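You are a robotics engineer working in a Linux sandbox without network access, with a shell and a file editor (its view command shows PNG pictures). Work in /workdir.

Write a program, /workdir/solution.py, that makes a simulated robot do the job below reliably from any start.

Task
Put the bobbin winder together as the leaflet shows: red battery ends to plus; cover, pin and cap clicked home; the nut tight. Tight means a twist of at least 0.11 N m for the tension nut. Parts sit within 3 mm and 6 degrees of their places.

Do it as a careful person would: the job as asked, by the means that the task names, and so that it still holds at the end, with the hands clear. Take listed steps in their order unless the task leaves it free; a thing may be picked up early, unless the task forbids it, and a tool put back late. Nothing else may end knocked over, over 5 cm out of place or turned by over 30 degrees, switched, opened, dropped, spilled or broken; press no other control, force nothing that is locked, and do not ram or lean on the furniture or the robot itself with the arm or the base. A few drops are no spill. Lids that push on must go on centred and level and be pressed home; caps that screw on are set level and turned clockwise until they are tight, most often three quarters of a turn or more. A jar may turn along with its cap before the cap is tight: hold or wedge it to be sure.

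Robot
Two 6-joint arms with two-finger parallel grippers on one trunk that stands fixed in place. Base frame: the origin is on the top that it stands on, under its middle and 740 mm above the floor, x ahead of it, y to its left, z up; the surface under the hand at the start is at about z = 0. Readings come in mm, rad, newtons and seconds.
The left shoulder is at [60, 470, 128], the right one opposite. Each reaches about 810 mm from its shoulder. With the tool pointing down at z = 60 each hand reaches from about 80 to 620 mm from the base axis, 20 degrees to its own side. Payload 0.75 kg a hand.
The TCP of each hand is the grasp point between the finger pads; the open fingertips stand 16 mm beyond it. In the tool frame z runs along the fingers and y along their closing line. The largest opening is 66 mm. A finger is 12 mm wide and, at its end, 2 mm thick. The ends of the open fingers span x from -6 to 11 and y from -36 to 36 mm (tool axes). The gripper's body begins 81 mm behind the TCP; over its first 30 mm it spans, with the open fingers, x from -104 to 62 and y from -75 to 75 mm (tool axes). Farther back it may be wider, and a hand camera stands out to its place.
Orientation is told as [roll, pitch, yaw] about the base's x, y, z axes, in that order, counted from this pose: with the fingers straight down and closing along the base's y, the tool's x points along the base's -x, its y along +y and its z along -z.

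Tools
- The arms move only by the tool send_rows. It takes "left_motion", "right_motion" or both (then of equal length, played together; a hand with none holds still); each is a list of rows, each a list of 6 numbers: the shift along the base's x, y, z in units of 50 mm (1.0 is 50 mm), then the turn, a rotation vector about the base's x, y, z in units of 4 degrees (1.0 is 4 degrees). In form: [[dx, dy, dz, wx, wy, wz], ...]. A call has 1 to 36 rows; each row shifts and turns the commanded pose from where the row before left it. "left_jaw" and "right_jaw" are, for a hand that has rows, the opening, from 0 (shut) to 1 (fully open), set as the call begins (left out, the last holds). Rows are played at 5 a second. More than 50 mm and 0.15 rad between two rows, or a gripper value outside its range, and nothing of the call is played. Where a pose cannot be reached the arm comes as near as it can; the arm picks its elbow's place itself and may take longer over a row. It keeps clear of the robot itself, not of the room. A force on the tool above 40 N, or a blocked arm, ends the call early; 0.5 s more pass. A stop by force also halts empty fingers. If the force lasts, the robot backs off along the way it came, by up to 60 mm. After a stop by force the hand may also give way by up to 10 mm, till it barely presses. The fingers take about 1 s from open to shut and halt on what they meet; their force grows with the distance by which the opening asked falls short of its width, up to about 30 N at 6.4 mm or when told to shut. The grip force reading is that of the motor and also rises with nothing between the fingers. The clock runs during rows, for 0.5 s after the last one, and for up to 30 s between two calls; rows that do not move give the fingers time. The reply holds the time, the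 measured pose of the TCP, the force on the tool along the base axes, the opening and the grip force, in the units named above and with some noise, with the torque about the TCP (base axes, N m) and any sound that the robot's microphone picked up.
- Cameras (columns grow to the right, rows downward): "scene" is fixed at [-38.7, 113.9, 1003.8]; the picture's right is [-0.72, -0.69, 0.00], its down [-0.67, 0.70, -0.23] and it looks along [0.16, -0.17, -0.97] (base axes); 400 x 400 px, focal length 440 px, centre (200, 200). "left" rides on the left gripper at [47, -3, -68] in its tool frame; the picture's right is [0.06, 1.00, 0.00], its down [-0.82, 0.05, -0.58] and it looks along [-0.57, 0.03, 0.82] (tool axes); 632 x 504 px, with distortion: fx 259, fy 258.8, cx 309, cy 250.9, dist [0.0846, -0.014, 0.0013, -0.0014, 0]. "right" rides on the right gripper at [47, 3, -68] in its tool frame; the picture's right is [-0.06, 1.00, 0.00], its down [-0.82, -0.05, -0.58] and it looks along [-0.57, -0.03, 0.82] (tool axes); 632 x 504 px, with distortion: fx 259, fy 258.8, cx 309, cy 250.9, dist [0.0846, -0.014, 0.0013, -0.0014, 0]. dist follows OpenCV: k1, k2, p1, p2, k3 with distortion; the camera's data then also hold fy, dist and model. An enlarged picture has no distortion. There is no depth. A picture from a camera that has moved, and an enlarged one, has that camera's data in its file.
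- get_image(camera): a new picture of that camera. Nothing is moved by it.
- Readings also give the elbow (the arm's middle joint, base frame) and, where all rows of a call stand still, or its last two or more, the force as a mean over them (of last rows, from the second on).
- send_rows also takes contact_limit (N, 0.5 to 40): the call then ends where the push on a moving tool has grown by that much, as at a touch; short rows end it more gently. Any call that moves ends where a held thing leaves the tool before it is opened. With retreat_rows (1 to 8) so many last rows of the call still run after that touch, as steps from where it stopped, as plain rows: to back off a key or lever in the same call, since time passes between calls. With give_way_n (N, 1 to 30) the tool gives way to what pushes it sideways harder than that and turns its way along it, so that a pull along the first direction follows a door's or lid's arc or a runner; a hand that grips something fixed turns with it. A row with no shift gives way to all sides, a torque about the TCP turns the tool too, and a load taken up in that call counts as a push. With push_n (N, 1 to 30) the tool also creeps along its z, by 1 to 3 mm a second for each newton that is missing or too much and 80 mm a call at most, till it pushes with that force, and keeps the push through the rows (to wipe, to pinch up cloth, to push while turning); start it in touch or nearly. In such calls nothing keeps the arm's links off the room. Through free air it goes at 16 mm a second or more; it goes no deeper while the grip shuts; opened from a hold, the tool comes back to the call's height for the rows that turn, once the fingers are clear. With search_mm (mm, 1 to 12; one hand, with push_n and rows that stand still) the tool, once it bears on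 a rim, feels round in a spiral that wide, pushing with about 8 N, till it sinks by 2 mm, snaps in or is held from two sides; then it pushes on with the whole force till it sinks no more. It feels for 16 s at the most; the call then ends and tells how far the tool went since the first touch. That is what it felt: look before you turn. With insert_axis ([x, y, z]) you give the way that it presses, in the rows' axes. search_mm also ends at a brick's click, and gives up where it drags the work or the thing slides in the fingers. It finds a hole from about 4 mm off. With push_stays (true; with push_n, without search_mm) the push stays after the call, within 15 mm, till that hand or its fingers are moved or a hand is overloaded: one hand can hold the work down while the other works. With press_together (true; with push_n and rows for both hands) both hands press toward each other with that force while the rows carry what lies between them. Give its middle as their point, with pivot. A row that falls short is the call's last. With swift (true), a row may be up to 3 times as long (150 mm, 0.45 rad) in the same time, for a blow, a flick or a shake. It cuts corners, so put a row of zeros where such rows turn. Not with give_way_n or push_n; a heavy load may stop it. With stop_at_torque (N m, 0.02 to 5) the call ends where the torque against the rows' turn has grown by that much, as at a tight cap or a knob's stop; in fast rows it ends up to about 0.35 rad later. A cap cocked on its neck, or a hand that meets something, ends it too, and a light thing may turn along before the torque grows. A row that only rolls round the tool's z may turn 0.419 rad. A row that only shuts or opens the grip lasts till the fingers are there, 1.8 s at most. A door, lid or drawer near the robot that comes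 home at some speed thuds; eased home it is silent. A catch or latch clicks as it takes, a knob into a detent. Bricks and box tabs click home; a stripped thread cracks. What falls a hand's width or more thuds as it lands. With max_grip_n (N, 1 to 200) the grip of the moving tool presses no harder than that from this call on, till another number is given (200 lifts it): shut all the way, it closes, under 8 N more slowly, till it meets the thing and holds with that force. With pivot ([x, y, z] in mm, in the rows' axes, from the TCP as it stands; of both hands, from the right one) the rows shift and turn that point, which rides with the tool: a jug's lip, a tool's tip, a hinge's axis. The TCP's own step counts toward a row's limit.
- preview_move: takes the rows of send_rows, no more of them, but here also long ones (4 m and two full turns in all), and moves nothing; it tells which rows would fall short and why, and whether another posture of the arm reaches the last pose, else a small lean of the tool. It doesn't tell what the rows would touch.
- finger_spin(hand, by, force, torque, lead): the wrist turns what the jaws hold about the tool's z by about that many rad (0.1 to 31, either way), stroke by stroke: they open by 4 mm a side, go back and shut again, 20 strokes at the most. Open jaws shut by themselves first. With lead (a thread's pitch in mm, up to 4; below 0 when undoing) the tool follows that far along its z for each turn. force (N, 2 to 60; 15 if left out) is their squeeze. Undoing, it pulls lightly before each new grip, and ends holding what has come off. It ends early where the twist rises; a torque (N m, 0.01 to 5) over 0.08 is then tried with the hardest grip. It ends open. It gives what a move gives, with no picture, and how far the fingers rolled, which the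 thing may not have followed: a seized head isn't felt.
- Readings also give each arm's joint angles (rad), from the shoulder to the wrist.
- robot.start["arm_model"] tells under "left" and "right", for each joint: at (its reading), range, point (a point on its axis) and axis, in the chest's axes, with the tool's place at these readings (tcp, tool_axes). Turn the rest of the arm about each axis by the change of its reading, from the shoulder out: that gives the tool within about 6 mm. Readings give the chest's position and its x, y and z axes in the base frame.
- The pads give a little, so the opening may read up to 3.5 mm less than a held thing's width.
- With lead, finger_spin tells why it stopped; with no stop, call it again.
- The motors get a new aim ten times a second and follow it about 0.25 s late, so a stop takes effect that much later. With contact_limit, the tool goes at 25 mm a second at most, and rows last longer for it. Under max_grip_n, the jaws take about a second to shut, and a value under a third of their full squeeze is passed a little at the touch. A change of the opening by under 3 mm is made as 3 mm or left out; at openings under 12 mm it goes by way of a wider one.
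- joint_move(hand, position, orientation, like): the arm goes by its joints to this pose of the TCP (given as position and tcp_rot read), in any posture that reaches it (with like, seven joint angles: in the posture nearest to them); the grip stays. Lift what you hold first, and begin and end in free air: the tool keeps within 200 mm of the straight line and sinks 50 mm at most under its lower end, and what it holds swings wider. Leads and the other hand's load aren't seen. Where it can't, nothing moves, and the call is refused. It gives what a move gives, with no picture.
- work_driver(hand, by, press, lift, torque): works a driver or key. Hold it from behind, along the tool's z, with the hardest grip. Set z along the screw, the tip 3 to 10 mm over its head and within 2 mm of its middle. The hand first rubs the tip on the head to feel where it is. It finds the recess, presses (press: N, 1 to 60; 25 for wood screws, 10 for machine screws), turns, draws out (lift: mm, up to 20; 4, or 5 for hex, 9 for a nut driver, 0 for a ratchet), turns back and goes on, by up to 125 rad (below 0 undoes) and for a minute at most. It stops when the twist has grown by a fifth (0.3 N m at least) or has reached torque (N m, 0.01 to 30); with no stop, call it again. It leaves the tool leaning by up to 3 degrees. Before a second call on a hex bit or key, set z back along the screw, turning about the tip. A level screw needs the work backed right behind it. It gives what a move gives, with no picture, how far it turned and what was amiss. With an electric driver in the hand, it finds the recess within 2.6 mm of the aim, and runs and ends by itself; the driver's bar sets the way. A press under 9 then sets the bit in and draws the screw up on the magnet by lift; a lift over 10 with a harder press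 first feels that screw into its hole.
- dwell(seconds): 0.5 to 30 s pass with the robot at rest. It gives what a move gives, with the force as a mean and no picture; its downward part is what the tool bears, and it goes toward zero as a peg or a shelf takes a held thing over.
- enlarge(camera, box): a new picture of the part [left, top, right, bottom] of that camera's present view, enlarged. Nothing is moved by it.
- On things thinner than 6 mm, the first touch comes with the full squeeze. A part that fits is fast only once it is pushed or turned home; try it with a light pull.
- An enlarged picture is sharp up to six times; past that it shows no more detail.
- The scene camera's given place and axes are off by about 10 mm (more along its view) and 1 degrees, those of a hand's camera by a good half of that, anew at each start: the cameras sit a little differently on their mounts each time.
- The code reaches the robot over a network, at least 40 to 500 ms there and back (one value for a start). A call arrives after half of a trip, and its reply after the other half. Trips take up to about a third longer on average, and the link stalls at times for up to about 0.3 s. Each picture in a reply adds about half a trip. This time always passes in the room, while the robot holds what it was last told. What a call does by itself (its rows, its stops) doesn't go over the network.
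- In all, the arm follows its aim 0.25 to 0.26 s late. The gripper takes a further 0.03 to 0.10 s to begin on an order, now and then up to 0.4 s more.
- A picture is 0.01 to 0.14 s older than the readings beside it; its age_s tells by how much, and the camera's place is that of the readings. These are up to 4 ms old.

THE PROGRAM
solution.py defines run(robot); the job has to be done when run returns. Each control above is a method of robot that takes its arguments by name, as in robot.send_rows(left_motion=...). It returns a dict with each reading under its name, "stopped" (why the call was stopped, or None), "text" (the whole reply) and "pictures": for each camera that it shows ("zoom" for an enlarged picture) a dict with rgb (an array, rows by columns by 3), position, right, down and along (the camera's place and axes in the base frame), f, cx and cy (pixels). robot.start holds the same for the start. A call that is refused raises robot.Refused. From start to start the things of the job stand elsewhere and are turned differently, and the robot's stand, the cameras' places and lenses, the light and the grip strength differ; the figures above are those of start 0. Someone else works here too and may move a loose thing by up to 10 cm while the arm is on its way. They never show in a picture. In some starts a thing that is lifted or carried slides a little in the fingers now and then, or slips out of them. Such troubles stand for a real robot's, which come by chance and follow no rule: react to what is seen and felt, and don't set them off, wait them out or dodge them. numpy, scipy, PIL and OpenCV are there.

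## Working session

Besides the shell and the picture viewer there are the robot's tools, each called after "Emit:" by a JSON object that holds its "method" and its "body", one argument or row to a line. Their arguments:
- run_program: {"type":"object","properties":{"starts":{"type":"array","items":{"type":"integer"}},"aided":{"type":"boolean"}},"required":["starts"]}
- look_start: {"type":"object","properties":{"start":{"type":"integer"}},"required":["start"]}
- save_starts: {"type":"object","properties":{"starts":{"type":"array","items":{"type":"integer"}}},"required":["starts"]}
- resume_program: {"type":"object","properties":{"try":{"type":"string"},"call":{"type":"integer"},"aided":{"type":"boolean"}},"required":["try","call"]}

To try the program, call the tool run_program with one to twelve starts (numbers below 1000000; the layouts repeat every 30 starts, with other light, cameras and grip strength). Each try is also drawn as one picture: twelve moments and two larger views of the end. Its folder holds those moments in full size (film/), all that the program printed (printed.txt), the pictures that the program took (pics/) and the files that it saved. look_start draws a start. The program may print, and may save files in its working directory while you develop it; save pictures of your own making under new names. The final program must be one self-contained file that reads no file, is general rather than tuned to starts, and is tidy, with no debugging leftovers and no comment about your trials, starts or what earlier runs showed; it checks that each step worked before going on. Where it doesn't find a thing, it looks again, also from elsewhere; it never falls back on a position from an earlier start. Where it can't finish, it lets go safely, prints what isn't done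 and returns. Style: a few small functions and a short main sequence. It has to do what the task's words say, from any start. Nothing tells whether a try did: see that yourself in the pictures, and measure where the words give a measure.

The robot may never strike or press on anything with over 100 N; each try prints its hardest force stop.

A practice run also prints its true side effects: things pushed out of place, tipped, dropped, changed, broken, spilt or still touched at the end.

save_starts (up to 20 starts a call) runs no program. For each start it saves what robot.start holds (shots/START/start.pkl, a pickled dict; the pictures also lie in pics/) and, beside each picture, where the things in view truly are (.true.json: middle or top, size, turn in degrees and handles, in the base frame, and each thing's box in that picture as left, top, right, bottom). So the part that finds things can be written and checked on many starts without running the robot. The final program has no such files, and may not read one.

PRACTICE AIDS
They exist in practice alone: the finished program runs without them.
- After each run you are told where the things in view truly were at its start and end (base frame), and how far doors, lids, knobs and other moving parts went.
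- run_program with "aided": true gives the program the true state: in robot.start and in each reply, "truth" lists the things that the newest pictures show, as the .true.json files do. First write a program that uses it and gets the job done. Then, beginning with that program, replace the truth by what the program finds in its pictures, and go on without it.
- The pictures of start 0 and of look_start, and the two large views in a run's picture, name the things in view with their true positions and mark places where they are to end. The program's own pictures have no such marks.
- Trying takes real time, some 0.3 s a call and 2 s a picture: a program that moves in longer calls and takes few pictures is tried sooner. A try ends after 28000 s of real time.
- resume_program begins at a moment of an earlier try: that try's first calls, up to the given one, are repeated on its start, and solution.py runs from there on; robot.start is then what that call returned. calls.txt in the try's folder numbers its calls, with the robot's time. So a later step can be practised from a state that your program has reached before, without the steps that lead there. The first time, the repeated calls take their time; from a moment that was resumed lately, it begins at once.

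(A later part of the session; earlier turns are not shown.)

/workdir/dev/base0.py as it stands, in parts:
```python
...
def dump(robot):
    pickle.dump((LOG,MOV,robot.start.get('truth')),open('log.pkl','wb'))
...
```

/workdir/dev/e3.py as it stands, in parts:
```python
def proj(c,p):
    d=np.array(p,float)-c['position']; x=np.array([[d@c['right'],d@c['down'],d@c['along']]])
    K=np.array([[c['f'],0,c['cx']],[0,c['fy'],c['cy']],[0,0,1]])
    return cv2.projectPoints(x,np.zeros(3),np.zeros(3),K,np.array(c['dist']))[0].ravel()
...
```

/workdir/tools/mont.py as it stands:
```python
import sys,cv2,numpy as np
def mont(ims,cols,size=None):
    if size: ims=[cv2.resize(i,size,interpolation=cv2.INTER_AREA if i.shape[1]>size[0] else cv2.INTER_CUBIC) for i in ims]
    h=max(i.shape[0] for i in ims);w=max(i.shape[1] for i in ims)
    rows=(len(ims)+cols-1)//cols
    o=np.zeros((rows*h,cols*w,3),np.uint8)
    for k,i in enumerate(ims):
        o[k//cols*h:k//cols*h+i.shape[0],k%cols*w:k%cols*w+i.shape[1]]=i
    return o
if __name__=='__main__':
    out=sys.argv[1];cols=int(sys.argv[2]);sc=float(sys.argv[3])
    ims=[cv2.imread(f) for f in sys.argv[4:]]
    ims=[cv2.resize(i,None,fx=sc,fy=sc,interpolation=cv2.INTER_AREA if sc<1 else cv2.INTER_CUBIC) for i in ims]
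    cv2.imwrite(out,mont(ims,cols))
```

View /workdir/runs/008_start24/film.png

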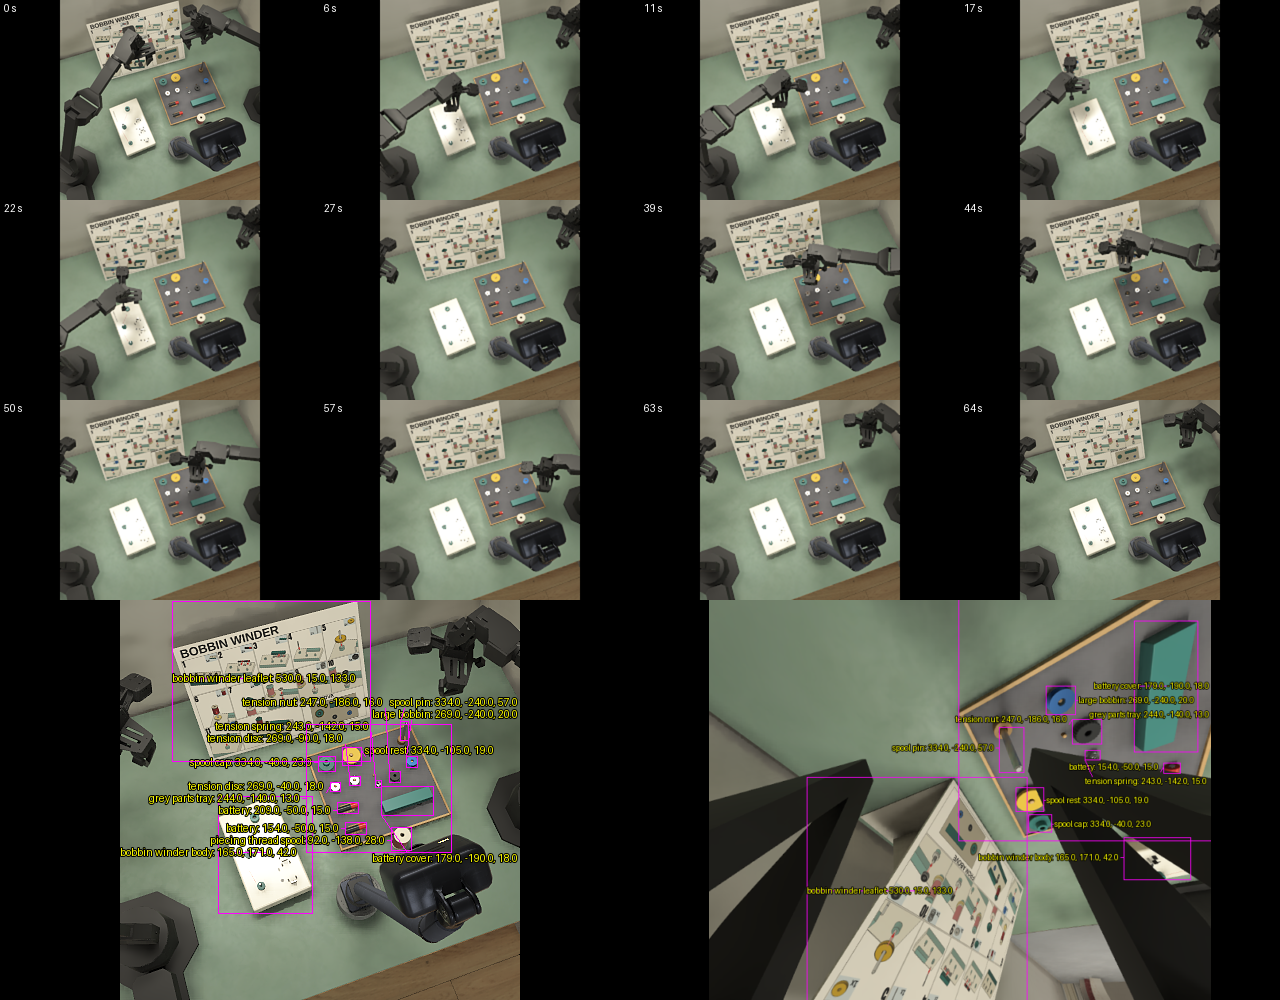

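View /workdir/view/a.png

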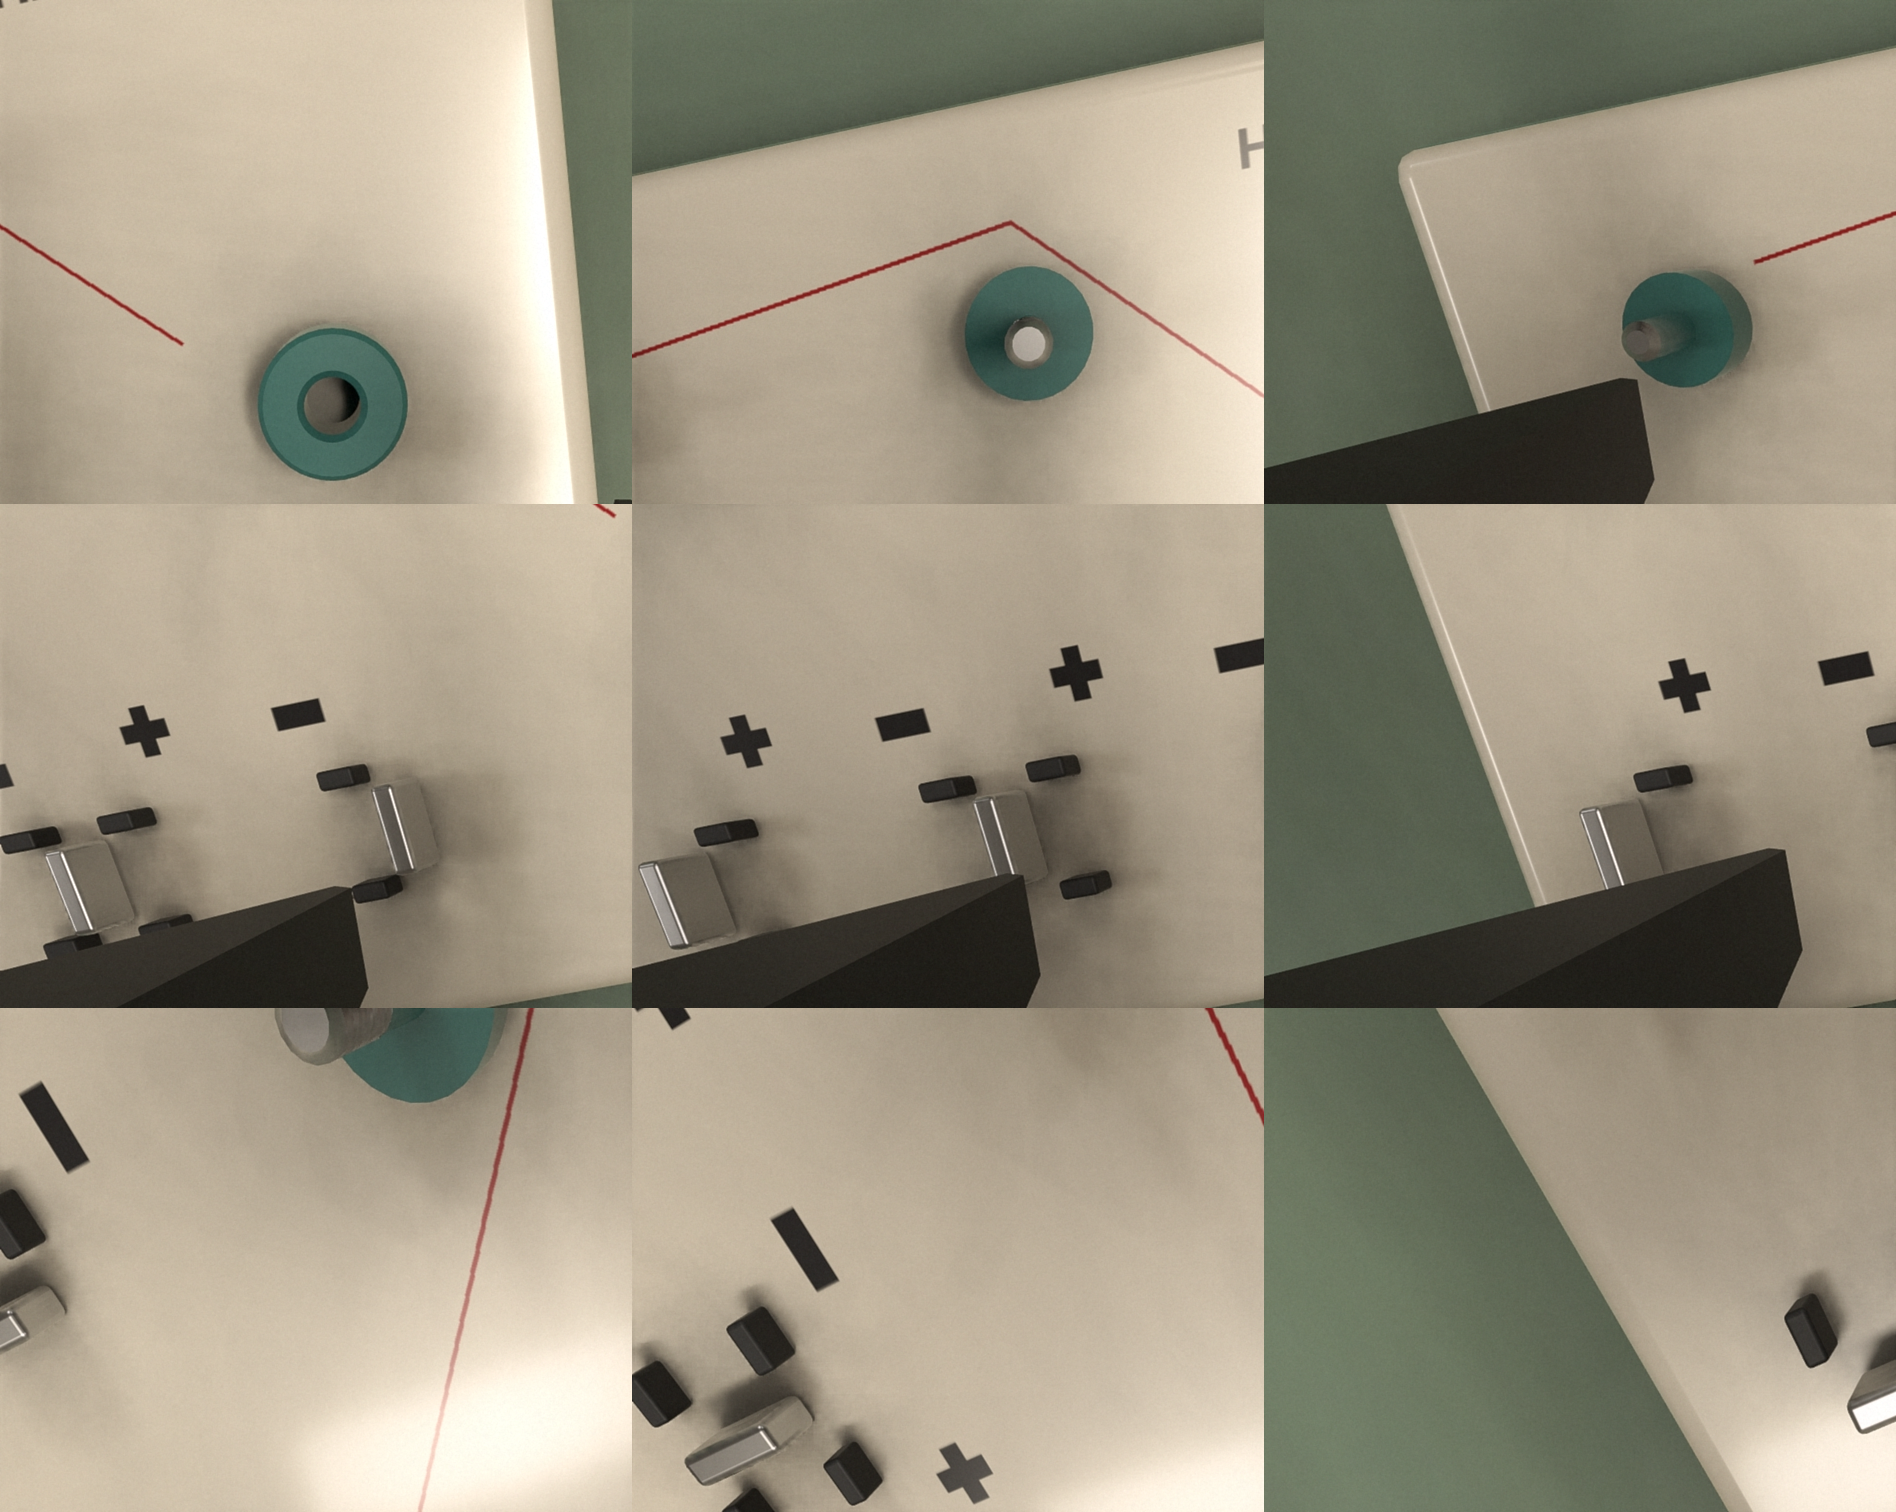

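```bash
cd /workdir; python3 tools/mont.py view/a.png 3 0.85 $(ls runs/008_start24/pics/*zoom.png | sed -n '13p;15,19p;21,23p')
```

```text
(no output)
```

View /workdir/view/a.png

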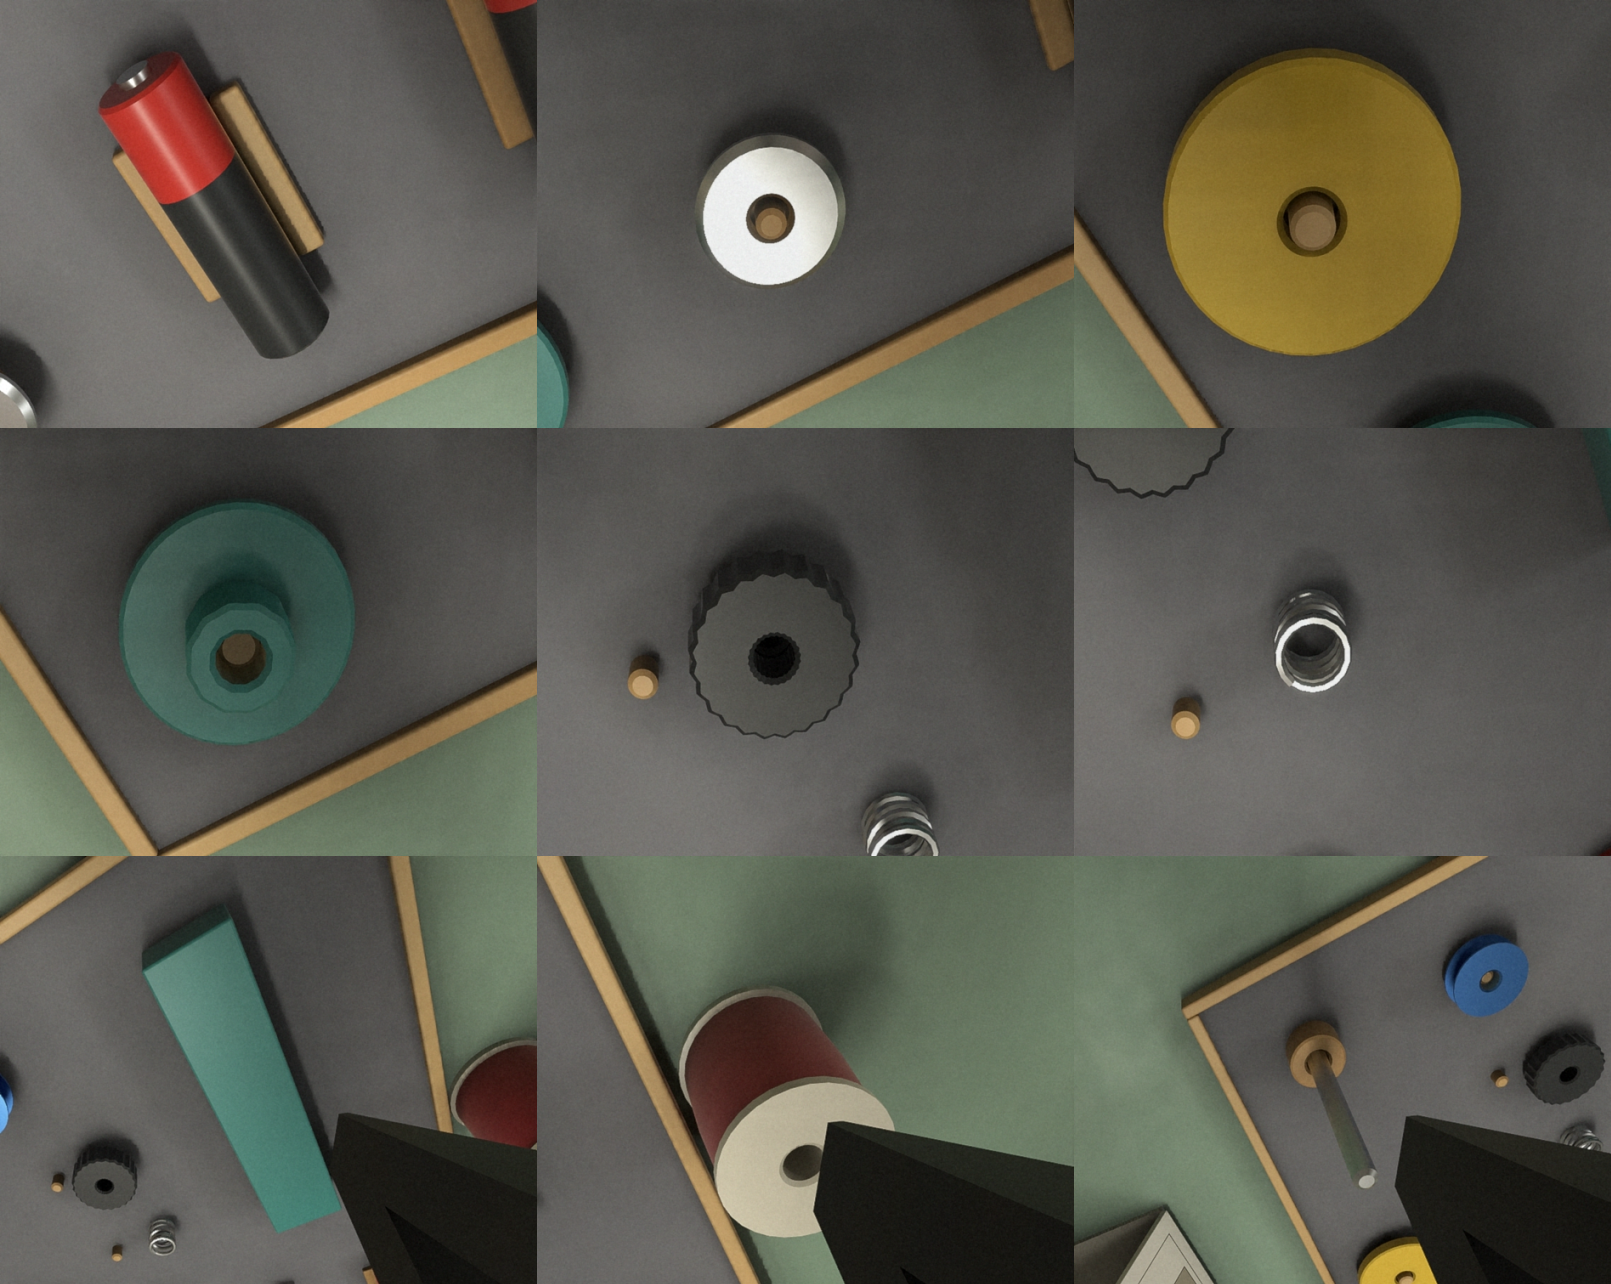

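```bash
cd /workdir; cat > dev/vis.py <<'E'
import numpy as np, cv2
from scipy.spatial import ConvexHull
from scipy.spatial.transform import Rotation as Rot
def rv(v): return Rot.from_rotvec(v).as_matrix()
def pose(R=np.eye(3),p=(0,0,0)):
    T=np.eye(4);T[:3,:3]=R;T[:3,3]=p;return T
def tw(x): return pose(rv(x[3:]),x[:3])
def app(T,X): return X@T[:3,:3].T+T[:3,3]
inv=np.linalg.inv
def flat(x,y,z,yaw): return pose(rv([0,0,yaw]),(x,y,z))
TINT=dict(teal=(-1,.5,.5),yellow=(.5,.5,-1),red=(1,-.5,-.5),blue=(-1,0,1),wood=(1,0,-1),black=(-.2,-.2,-.2),white=(.6,0,0),metal=(0,0,0))
class Piece:
    def __init__(s,colour,verts,seen=True):
        s.colour=colour;s.v=np.array(verts,float);s.seen=seen
        h=ConvexHull(s.v);s.planes=h.equations;s.mid=s.v.mean(0);s.rad=np.linalg.norm(s.v-s.mid,axis=1).max()
        f,k=np.nonzero(h.neighbors>np.arange(len(h.simplices))[:,None])
        s.faces=np.c_[f,h.neighbors[f,k]];s.ends=np.c_[h.simplices[f,(k+1)%3],h.simplices[f,(k+2)%3]]
        s.walls=np.unique(h.equations.round(6),axis=0)
    def hit(s,eye,X):
        d=(X-eye)@s.walls[:,:3].T;o=s.walls[:,:3]@eye+s.walls[:,3]
        with np.errstate(all='ignore'): t=-o/d
        a=np.where(d<0,t,0).max(1);b=np.where(d>0,t,np.inf).min(1)
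        return np.where(a<b,a,np.inf)
def lathe(c,prof,at=(0,0),n=32,**k):
    a=np.arange(n)*2*np.pi/n;g=2/(1+np.cos(np.pi/n))
    return Piece(c,[(at[0]+g*r*np.cos(t),at[1]+g*r*np.sin(t),z) for r,z in prof for t in a],**k)
def box(c,mid,size,bevel=0,**k):
    sg=np.array([(i,j,l) for i in(-1,1) for j in(-1,1) for l in(-1,1)])
    D=np.array([(1,0,0),(0,1,0),(0,0,1),(1,1,0),(1,0,1),(0,1,1),(1,1,1)],float);D/=np.linalg.norm(D,axis=1)[:,None]
    return Piece(c,[np.array(mid)+g*(np.array(size)/2-bevel+bevel*d) for g in sg for d in(D if bevel else D[:1])],**k)
class View:
    def __init__(s,c):
        s.c=c;s.rgb=np.asarray(c['rgb']).astype(np.float32);s.f=np.array([c['f'],c.get('fy',c['f'])]);s.mid=np.array([c['cx'],c['cy']])-.5
        s.dist=np.array(c.get('dist',np.zeros(5)));s.told=pose(np.c_[c['right'],c['down'],c['along']],c['position'])
        u,_,vt=np.linalg.svd(s.told[:3,:3]);s.told[:3,:3]=u@vt
        s.size=np.array(s.rgb.shape[1::-1]);s.sm=cv2.GaussianBlur(s.rgb,(0,0),.6)
    def project(s,P):
        z=np.maximum(P[...,2:],1e-3);q=np.clip(P[...,:2]/z,-1.6,1.6);x,y=q[...,0],q[...,1];r=x*x+y*y;k1,k2,p1,p2,k3=s.dist
        g=1+r*(k1+r*(k2+r*k3))
        return np.stack([x*g+2*p1*x*y+p2*(r+2*x*x),y*g+p1*(r+2*y*y)+2*p2*x*y],-1)*s.f+s.mid
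    def ray(s,u):
        K=np.array([[s.f[0],0,s.mid[0]],[0,s.f[1],s.mid[1]],[0,0,1]])
        q=cv2.undistortPoints(np.array(u,float).reshape(-1,1,2),K,s.dist).reshape(-1,2)
        return np.c_[q,np.ones(len(q))]
    def inside(s,u,m=3): return ((u>m)&(u<s.size-1-m)).all(-1)
    def sample(s,u):
        u=u.astype(np.float32);return cv2.remap(s.sm,u[...,0],u[...,1],cv2.INTER_LINEAR,borderMode=cv2.BORDER_REPLICATE)
def outline(view,model,T,step=4,blockers=()):
    eye=inv(T)[:3,3];out=[]
    for k,p in enumerate(model):
        if not p.seen: continue
        front=p.planes[:,:3]@eye+p.planes[:,3]>0
        e=p.ends[front[p.faces[:,0]]!=front[p.faces[:,1]]]
        if not len(e): continue
        a,b=p.v[e[:,0]],p.v[e[:,1]]
        N=np.cross(a-eye,b-eye);L=np.linalg.norm(N,axis=1);N/=L[:,None]
        N*=np.sign(((a-p.mid)*N).sum(1))[:,None]
        cum=np.r_[0,np.cumsum(L/np.linalg.norm(a-eye,axis=1)/np.linalg.norm(b-eye,axis=1)*view.f[0])]
        n=int(np.clip(cum[-1]/step,12,400));t=(np.arange(n)+.5)/n*cum[-1];i=np.searchsorted(cum,t)-1
        X=a[i]+(b-a)[i]*((t-cum[i])/np.diff(cum)[i])[:,None];N=N[i]
        ok=view.inside(view.project(app(T,X)))&(app(T,X)[:,2]>5)
        X,N=X[ok],N[ok];Y=X+N*.3;ok=np.ones(len(X),bool);lim=1-.5/np.linalg.norm(X-eye,axis=1)
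        for q in model:
            if q is not p: ok&=q.hit(eye,Y)>(1e9 if q.colour==p.colour else lim)
        for mod,Tb in blockers:
            M=inv(Tb)@T
            for q in mod: ok&=q.hit(app(M,eye),app(M,Y))>lim
        out.append(np.c_[X,N,np.tile(TINT[p.colour],(len(X),1)),np.full(len(X),k)][ok])
    return np.vstack(out) if out else np.zeros((0,10))
def edges(view,S,T,reach):
    u=view.project(app(T,S[:,:3]));tan=np.cross(S[:,3:6],S[:,:3]-inv(T)[:3,3]);tan/=np.linalg.norm(tan,axis=1)[:,None]
    d=view.project(app(T,S[:,:3]+.05*tan))-u;n=np.c_[-d[:,1],d[:,0]];n/=np.linalg.norm(n,axis=1)[:,None]
    n*=np.sign(((view.project(app(T,S[:,:3]+.05*S[:,3:6]))-u)*n).sum(1))[:,None]
    t=np.arange(-reach-2,reach+2.1,.5)
    C=view.sample(u[:,None]+n[:,None]*t[:,None]);Lg=np.log(C+12)
    D=Lg[:,:-4]-Lg[:,4:];sc=(D*S[:,None,6:9]).sum(2);metal=~S[:,6:9].any(1);sc[metal]=np.abs(D[metal].mean(2))*.6
    g=np.linalg.norm(C[:,:-4]-C[:,4:],axis=2);tt=t[2:-2]
    peak=(g[:,1:-1]>=g[:,:-2])&(g[:,1:-1]>g[:,2:])
    sc=np.minimum(sc[:,1:-1],.25)*peak*np.exp(-.5*(tt[1:-1]/reach)**2)
    j=sc.argmax(1);i=np.arange(len(S));a,b,c=g[i,j],g[i,j+1],g[i,j+2]
    off=tt[j+1]+.25*(a-c)/np.minimum(a-2*b+c,-1e-6)*peak[i,j]
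    return u+n*off[:,None],n,np.clip((sc[i,j]-.02)/.08,0,1)
def fit(view,model,T,sig=(20,20,20,.1,.1,.1),reaches=(12,8,5,3,2),blockers=(),step=4,noise=1.):
    x=np.zeros(6);W=np.diag(1/np.array(sig,float)**2);I=np.eye(6)*1e-4
    for reach in reaches:
        S=outline(view,model,T@tw(x),step,blockers)
        if len(S)<8: return T,0,None
        u,n,w=edges(view,S,T@tw(x),reach)
        res=lambda x:((view.project(app(T@tw(x),S[:,:3]))-u)*n).sum(1)
        for it in range(4):
            r=res(x);J=np.stack([(res(x+d)-r)/1e-4 for d in I],1)
            k=w/(1+(r/(reach*.5*.6**it+.3))**2)**2/noise**2
            H=J.T@(J*k[:,None])+W;x=x-np.linalg.solve(H,J.T@(k*r)+W@x)
    r=res(x)
    return T@tw(x),float((w*(np.abs(r)<1)).mean()),dict(S=S,u=u,n=n,w=w,r=r,H=H)
def draw(view,items,z=2):
    im=cv2.resize(np.ascontiguousarray(view.rgb.astype(np.uint8)[...,::-1]),None,fx=z,fy=z,interpolation=cv2.INTER_CUBIC)
    for model,T in items:
        for u in view.project(app(T,outline(view,model,T,3)[:,:3])): cv2.circle(im,tuple(np.round(((u+.5)*z-.5)*8).astype(int)),6,(255,0,255),-1,cv2.LINE_AA,3)
    return im
E
cat > dev/rect.py <<'E'
import sys; sys.path.insert(0,'dev')
from vis import *
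import pickle
LOG,MOV,T=pickle.load(open('runs/007_start26/log.pkl','rb'))
v=View(LOG[1])
cv2.imwrite('view/a.png',cv2.resize(LOG[0]['rgb'][:330,100:560,::-1],None,fx=2.5,fy=2.5,interpolation=cv2.INTER_CUBIC))
E
python3 dev/rect.py
```

```text
(no output)
```

View /workdir/view/a.png

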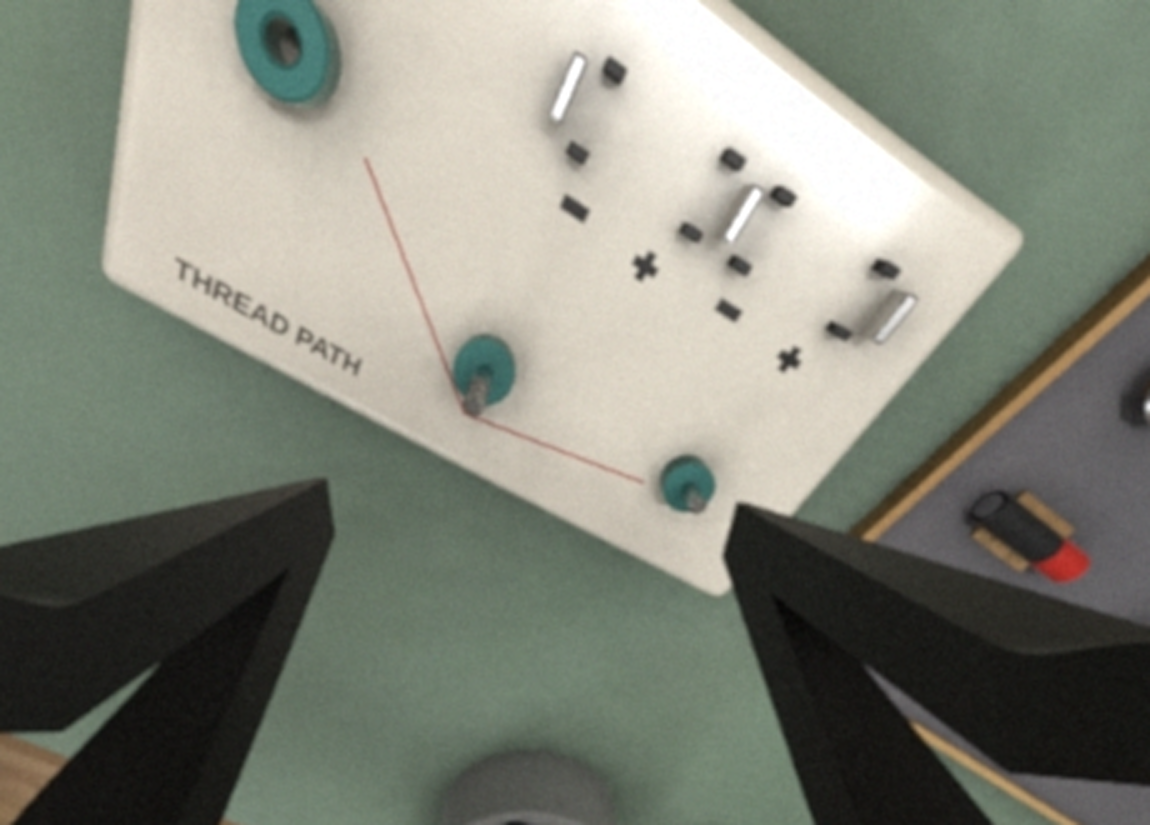

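```bash
cd /workdir; cat > dev/rect.py <<'E'
import sys; sys.path.insert(0,'dev')
from vis import *
import pickle
np.set_printoptions(precision=2,suppress=True,linewidth=200)
LOG,MOV,T=pickle.load(open('runs/007_start26/log.pkl','rb'))
B=T[0];TB=flat(*B['centre'][:2],0,np.radians(B['yaw']))
deck=[box('white',(0,0,18),(240,140,36),3)]
ims=[]
for c in LOG[0],LOG[1]:
    v=View(c);T1,q,i=fit(v,deck,inv(v.told)@TB,reaches=(25,15,8,5,3,2));print(q,inv(T1)[:3,3],(inv(TB)@v.told)[:3,3])
    X,Y=np.meshgrid(np.arange(-125,125,.25),np.arange(75,-75,-.25))
    im=v.sample(v.project(app(T1,np.stack([X,Y,X*0+36],-1))))[...,::-1].astype(np.uint8).copy()
    for x in range(-120,121,20): cv2.line(im,((x+125)*4,0),((x+125)*4,600),(255,0,0),1);cv2.putText(im,str(x),((x+125)*4+2,12),0,.4,(0,0,255))
    for y in range(-60,61,20): cv2.line(im,(0,(75-y)*4),(1000,(75-y)*4),(255,0,0),1);cv2.putText(im,str(y),(0,(75-y)*4-2),0,.4,(0,0,255))
    ims.append(im)
cv2.imwrite('view/a.png',np.vstack(ims))
E
python3 dev/rect.py
```

```text
0.9364487660078916 [-12.74  16.95 265.12] [ -9.57  15.58 247.2 ]
0.8079909298825241 [-26.61  51.72 207.19] [-25.    49.92 189.6 ]
```

View /workdir/view/a.png

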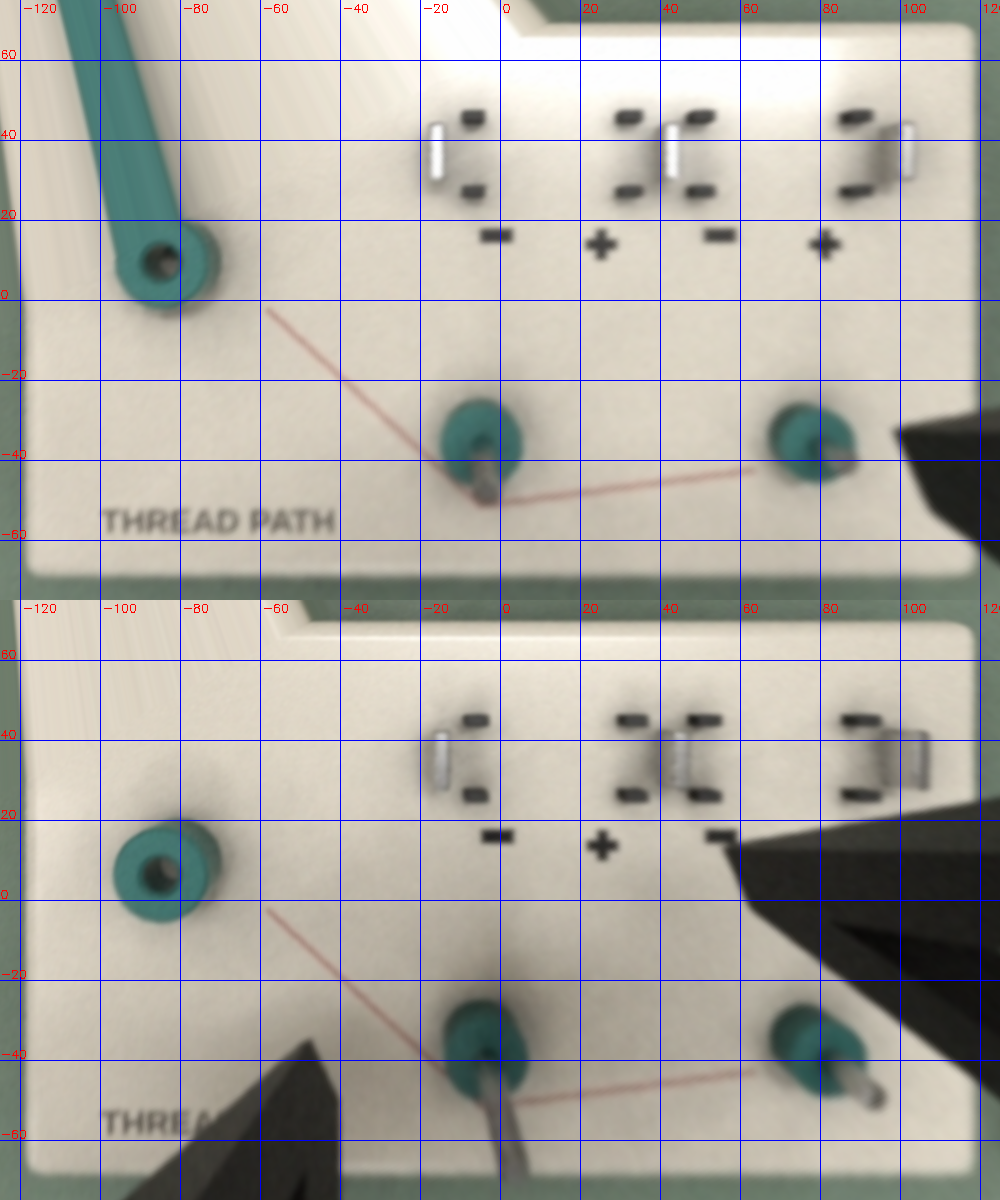

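```bash
cd /workdir; cat > dev/bundle.py <<'E'
import sys; sys.path.insert(0,'dev')
import vis
from vis import *
import pickle
np.set_printoptions(precision=2,suppress=True,linewidth=200)
class Lite:
    def __init__(s,colour,verts,seen=True): s.v=np.array(verts,float)
def lite(make,P):
    keep=vis.Piece;vis.Piece=Lite
    try: return make(P)
    finally: vis.Piece=keep
def planes(v,u,n):
    t=np.c_[-n[:,1],n[:,0]];a=v.ray(u);N=np.cross(a,v.ray(u+t));N/=np.linalg.norm(N,axis=1)[:,None]
    return N*np.sign((v.ray(u+n)*N).sum(1))[:,None],a/np.linalg.norm(a,axis=1)[:,None]
def bundle(make,P,free,shots,reaches,psig=(20,20,20,.1,.1,.1),blockers=lambda v,T:(),link=None,gs=3.):
    # shots: list of [views, T]
    P=dict(P);P0=dict(P);ng=len(free)
    for reach in reaches:
        model=make(P);obs=[]
        for vs,T in shots:
            o=[]
            for v in vs:
                zf=max(1,v.f[0]/259*.6)
                S=outline(v,model,T,4*zf**.5,blockers(v,T))
                if not len(S): continue
                u,n,w=edges(v,S,T,int(reach*zf));N,a=planes(v,u,n);D=np.linalg.norm(app(T,S[:,:3]),axis=1)
                o.append(np.c_[N,v.f[0]/D/zf,w,S[:,9]])
            obs.append(np.vstack(o))
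        def res(mod,T,o):
            r=np.zeros(len(o))
            for k in np.unique(o[:,5]).astype(int):
                m=o[:,5]==k;r[m]=(o[m,:3]@app(T,mod[k].v).T).max(1)*o[m,3]
            return r
        for it in range(3):
            mods=[lite(make,P)]+[lite(make,{**P,k:P[k]+.01}) for k in free]
            H=np.zeros((ng+6*len(shots),)*2);g=np.zeros(len(H));allr=[]
            for s,(o,(vs,T)) in enumerate(zip(obs,shots)):
                r=res(mods[0],T,o);J=np.stack([(res(m,T,o)-r)/.01 for m in mods[1:]]+[(res(mods[0],T@tw(d),o)-r)/1e-5 for d in np.eye(6)*1e-5],1)
                k=o[:,4]/(1+(r/(reach*.4*.6**it+.2))**2)**2;ix=np.r_[:ng,ng+6*s:ng+6*s+6]
                H[np.ix_(ix,ix)]+=J.T@(J*k[:,None]);g[ix]+=J.T@(k*r);allr.append(np.c_[r,o[:,4:6]])
            H[np.diag_indices(len(H))]+=1/np.r_[np.full(ng,gs),np.tile(psig,len(shots))]**2
            g[:ng]+=np.array([P[k]-P0[k] for k in free])/gs**2
            d=-np.linalg.solve(H,g)
            for k,x in zip(free,d): P[k]+=x
            for s in range(len(shots)): shots[s][1]=shots[s][1]@tw(d[ng+6*s:ng+6*s+6])
    allr=np.vstack(allr);sd=np.sqrt(np.diag(np.linalg.inv(H)))[:ng]*.4
    print(' '.join(f'{k}={P[k]:.2f}({e:.2f})' for k,e in zip(free,sd)))
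    print('mad',[f'{np.median(np.abs(allr[(allr[:,2]==k)&(allr[:,1]>.3),0])):.2f}' for k in np.unique(allr[:,2])])
    return P
def load(run):
    return pickle.load(open(f'runs/{run}/log.pkl','rb'))
E
cat > dev/b_body.py <<'E'
from bundle import *
P=dict(H=30,bev=3,L=240,W=140,sx=-82,sy=10,sr=11,sh=14,tx=-5,ty=-34,tr=10,th=10,ur=3,uh=54,bx=76,by=-35,br=9,bh=10,vr=3,vh=24,cx=40,cy=36,cg=9,c1=9,c2=47,cl=5,cw=2,ch=7,kx=56,kw=13,kt=3,kh=14,mx=55,my=16,ml=8,mw=3,px=81,py=14,pw=2.4,pl=7.5,hr=5,d=56)
def make(P):
    globals().update(P)
    m=[box('white',(0,0,H/2),(L,W,H),bev),lathe('teal',[(sr,H),(sr,H+sh-.6),(sr-.6,H+sh)],(sx,sy)),lathe('teal',[(tr,H),(tr,H+th)],(tx,ty)),lathe('teal',[(br,H),(br,H+bh)],(bx,by)),
       lathe('metal',[(ur,H+th),(ur,H+uh-1.5),(ur-1,H+uh)],(tx,ty)),lathe('metal',[(vr,H+bh),(vr,H+vh-1.5),(vr-1,H+vh)],(bx,by))]
    m+=[box('black',(cx+a,cy+b,H+ch/2),(cl,cw,ch),.4) for a in(-c2,-c1,c1,c2) for b in(-cg,cg)]
    m+=[box('metal',(cx+a,cy,H+kh/2),(kt,kw,kh),.6) for a in(-kx,0,kx)]
    for a in(0,-d): m+=[box('black',(mx+a,my,H),(ml,mw,.1)),box('black',(px+a,py,H),(pl,pw,.1)),box('black',(px+a,py,H),(pw,pl,.1))]
    return m
if __name__=='__main__':
  shots=[];model=make(P)
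  for run in('007_start26','008_start24'):
    LOG,MOV,T=load(run);B=T[0];TB=flat(*B['centre'][:2],0,np.radians(B['yaw']))
    for i,c in enumerate(LOG):
        if c['hand']!='left' or 'box' in c: continue
        v=View(c);T1,q,_=fit(v,model[:4],inv(v.told)@TB,reaches=(25,15,8,5));T1,q,_=fit(v,model,T1,reaches=(5,3,2));print(f'{q:.2f}',end=' ')
        if q>.4: shots.append([[v]+([View(LOG[i+1])] if 'box' in LOG[i+1] else []),T1])
  P=bundle(make,P,[k for k in P if k not in('H','L','hr')],shots,(4,3,2,2,1.5))
  pickle.dump(P,open('dev/Pbody.pkl','wb'))
  sys.path.insert(0,'tools');from mont import mont
  m=make(P);s=[s for s in shots if len(s[0])>1]
  cv2.imwrite('view/a.png',mont([draw(s[k][0][1],[(m,s[k][1])],1) for k in(2,4,6,7,8,10)],3))
E
cd /workdir; time python3 dev/b_body.py
```

```text
0.82 0.71 0.88 0.75 0.86 0.72 0.84 0.64 0.81 0.73 0.46 0.80 0.78 0.66 0.70 0.71 0.93 0.78 0.75 0.82 0.77 0.34 bev=4.30(0.10) W=139.81(0.04) sx=-80.49(0.05) sy=9.79(0.04) sr=10.92(0.02) sh=13.39(0.12) tx=-5.28(0.04) ty=-34.34(0.03) tr=10.02(0.02) th=8.93(0.14) ur=2.93(0.02) uh=46.95(0.19) bx=75.03(0.07) by=-34.33(0.04) br=8.97(0.03) bh=9.71(0.15) vr=2.91(0.04) vh=25.82(0.18) cx=39.94(0.04) cy=35.94(0.03) cg=9.12(0.01) c1=8.77(0.02) c2=46.96(0.03) cl=5.64(0.03) cw=2.81(0.02) ch=6.90(0.06) kx=55.78(0.04) kw=13.89(0.05) kt=3.82(0.04) kh=11.69(0.08) mx=54.55(0.05) my=16.06(0.03) ml=8.13(0.05) mw=3.53(0.03) px=80.70(0.06) py=13.81(0.03) pw=2.73(0.03) pl=7.75(0.04) d=55.73(0.04)
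mad ['0.11', '0.18', '0.15', '0.15', '0.25', '0.20', '0.13', '0.16', '0.16', '0.16', '0.14', '0.15', '0.15', '0.10', '0.30', '0.22', '0.20', '0.11', '0.11', '0.09', '0.13', '0.11', '0.10']
real	0m12.553s
user	0m15.186s
sys	0m0.364s
```

View /workdir/view/a.png

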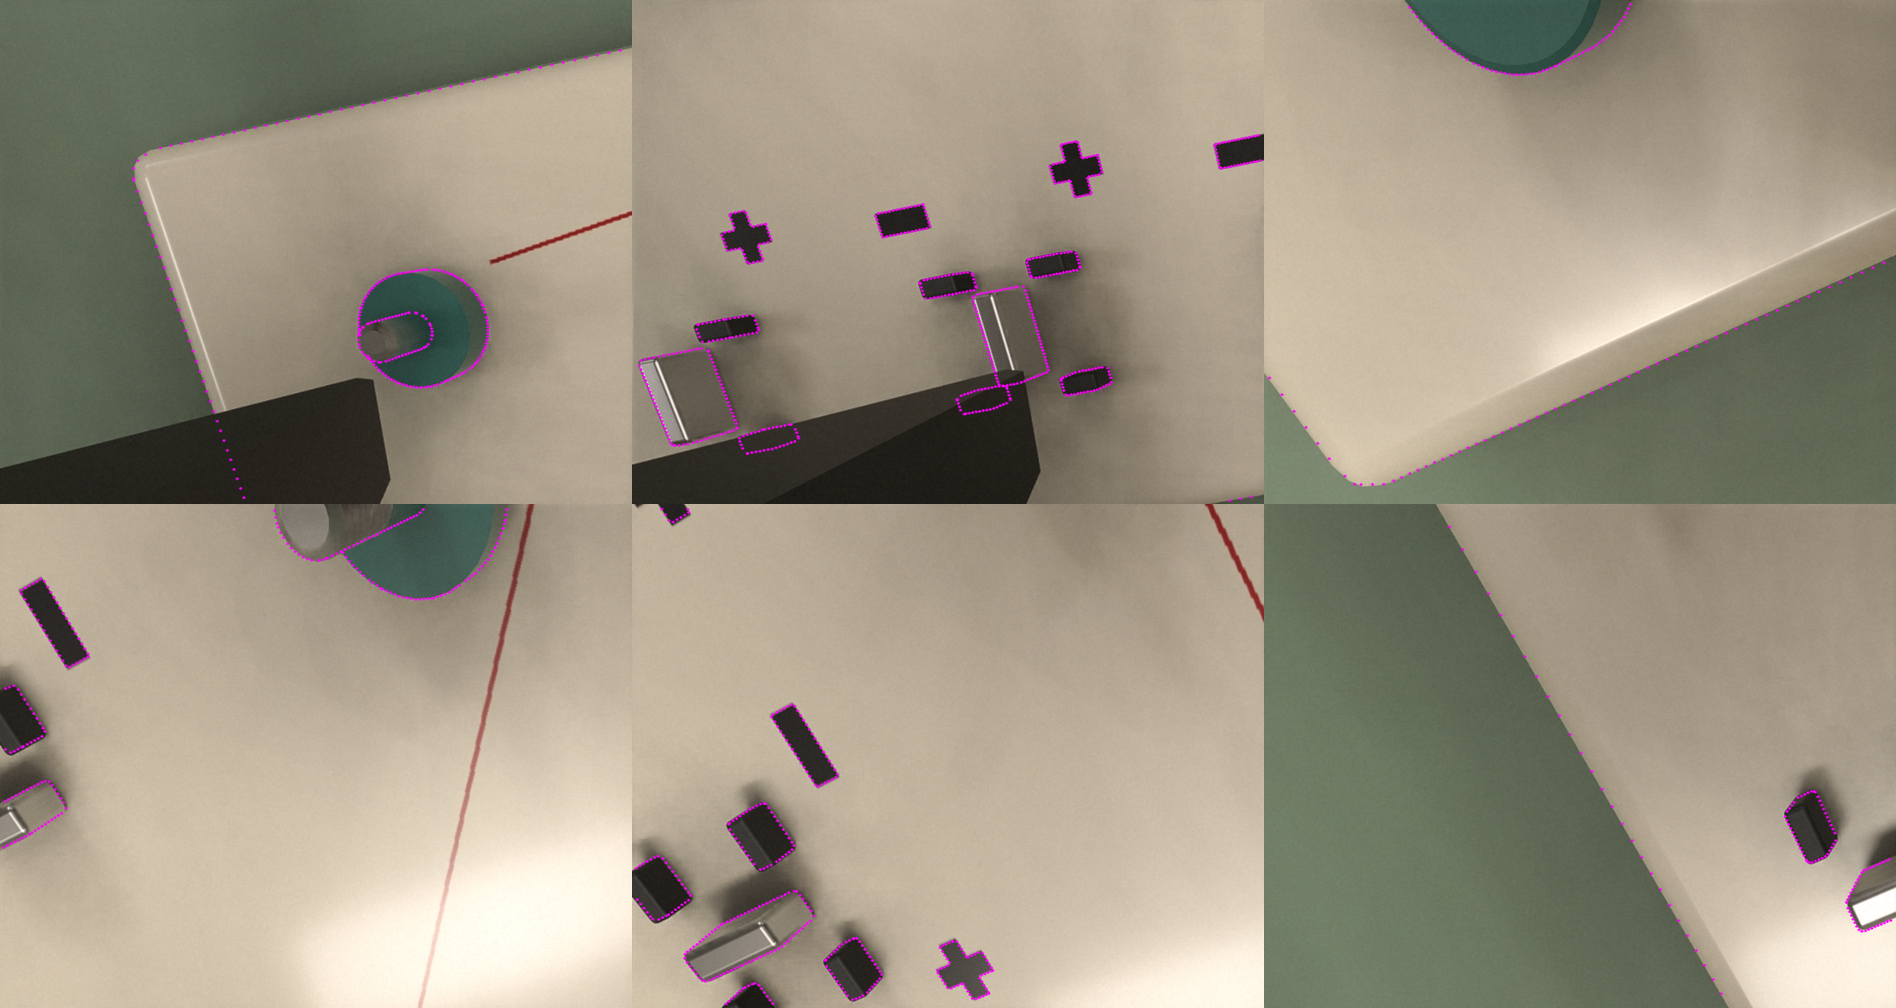

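```bash
cd /workdir; cat > dev/rect2.py <<'E'
from bundle import *
LOG,MOV,T=load('007_start26')
B=[t for t in T if 'tray' in t['name']][0];TB=flat(*B['centre'][:2],0,np.radians(B['yaw']))
tray=[box('wood',(0,s*128,7),(280,4,14)) for s in(-1,1)]+[box('wood',(s*138,0,7),(4,260,14)) for s in(-1,1)]+[box('grey',(0,0,4),(272,252,8),seen=False)]
ims=[]
for c in LOG[12],LOG[14]:
    v=View(c);T1,q,i=fit(v,tray,inv(v.told)@TB,reaches=(25,15,8,5,3,2));print(q,inv(T1)[:3,3],(inv(TB)@v.told)[:3,3])
    X,Y=np.meshgrid(np.arange(-150,150,1/3),np.arange(140,-140,-1/3))
    im=v.sample(v.project(app(T1,np.stack([X,Y,X*0+10],-1))))[...,::-1].astype(np.uint8).copy()
    for x in range(-140,141,20): cv2.line(im,((x+150)*3,0),((x+150)*3,900),(255,0,0),1);cv2.putText(im,str(x),((x+150)*3+2,12),0,.4,(0,0,255))
    for y in range(-120,121,20): cv2.line(im,(0,(140-y)*3),(1000,(140-y)*3),(255,0,0),1);cv2.putText(im,str(y),(0,(140-y)*3-2),0,.4,(0,0,255))
    ims.append(im)
cv2.imwrite('view/a.png',np.hstack(ims))
E
python3 dev/rect2.py
```

```text
0.9156304963923504 [ 36.96 -62.08 304.28] [ 36.38 -52.8  288.3 ]
0.8129998059162744 [ 76.05   0.14 314.99] [ 68.55   6.01 300.  ]
```

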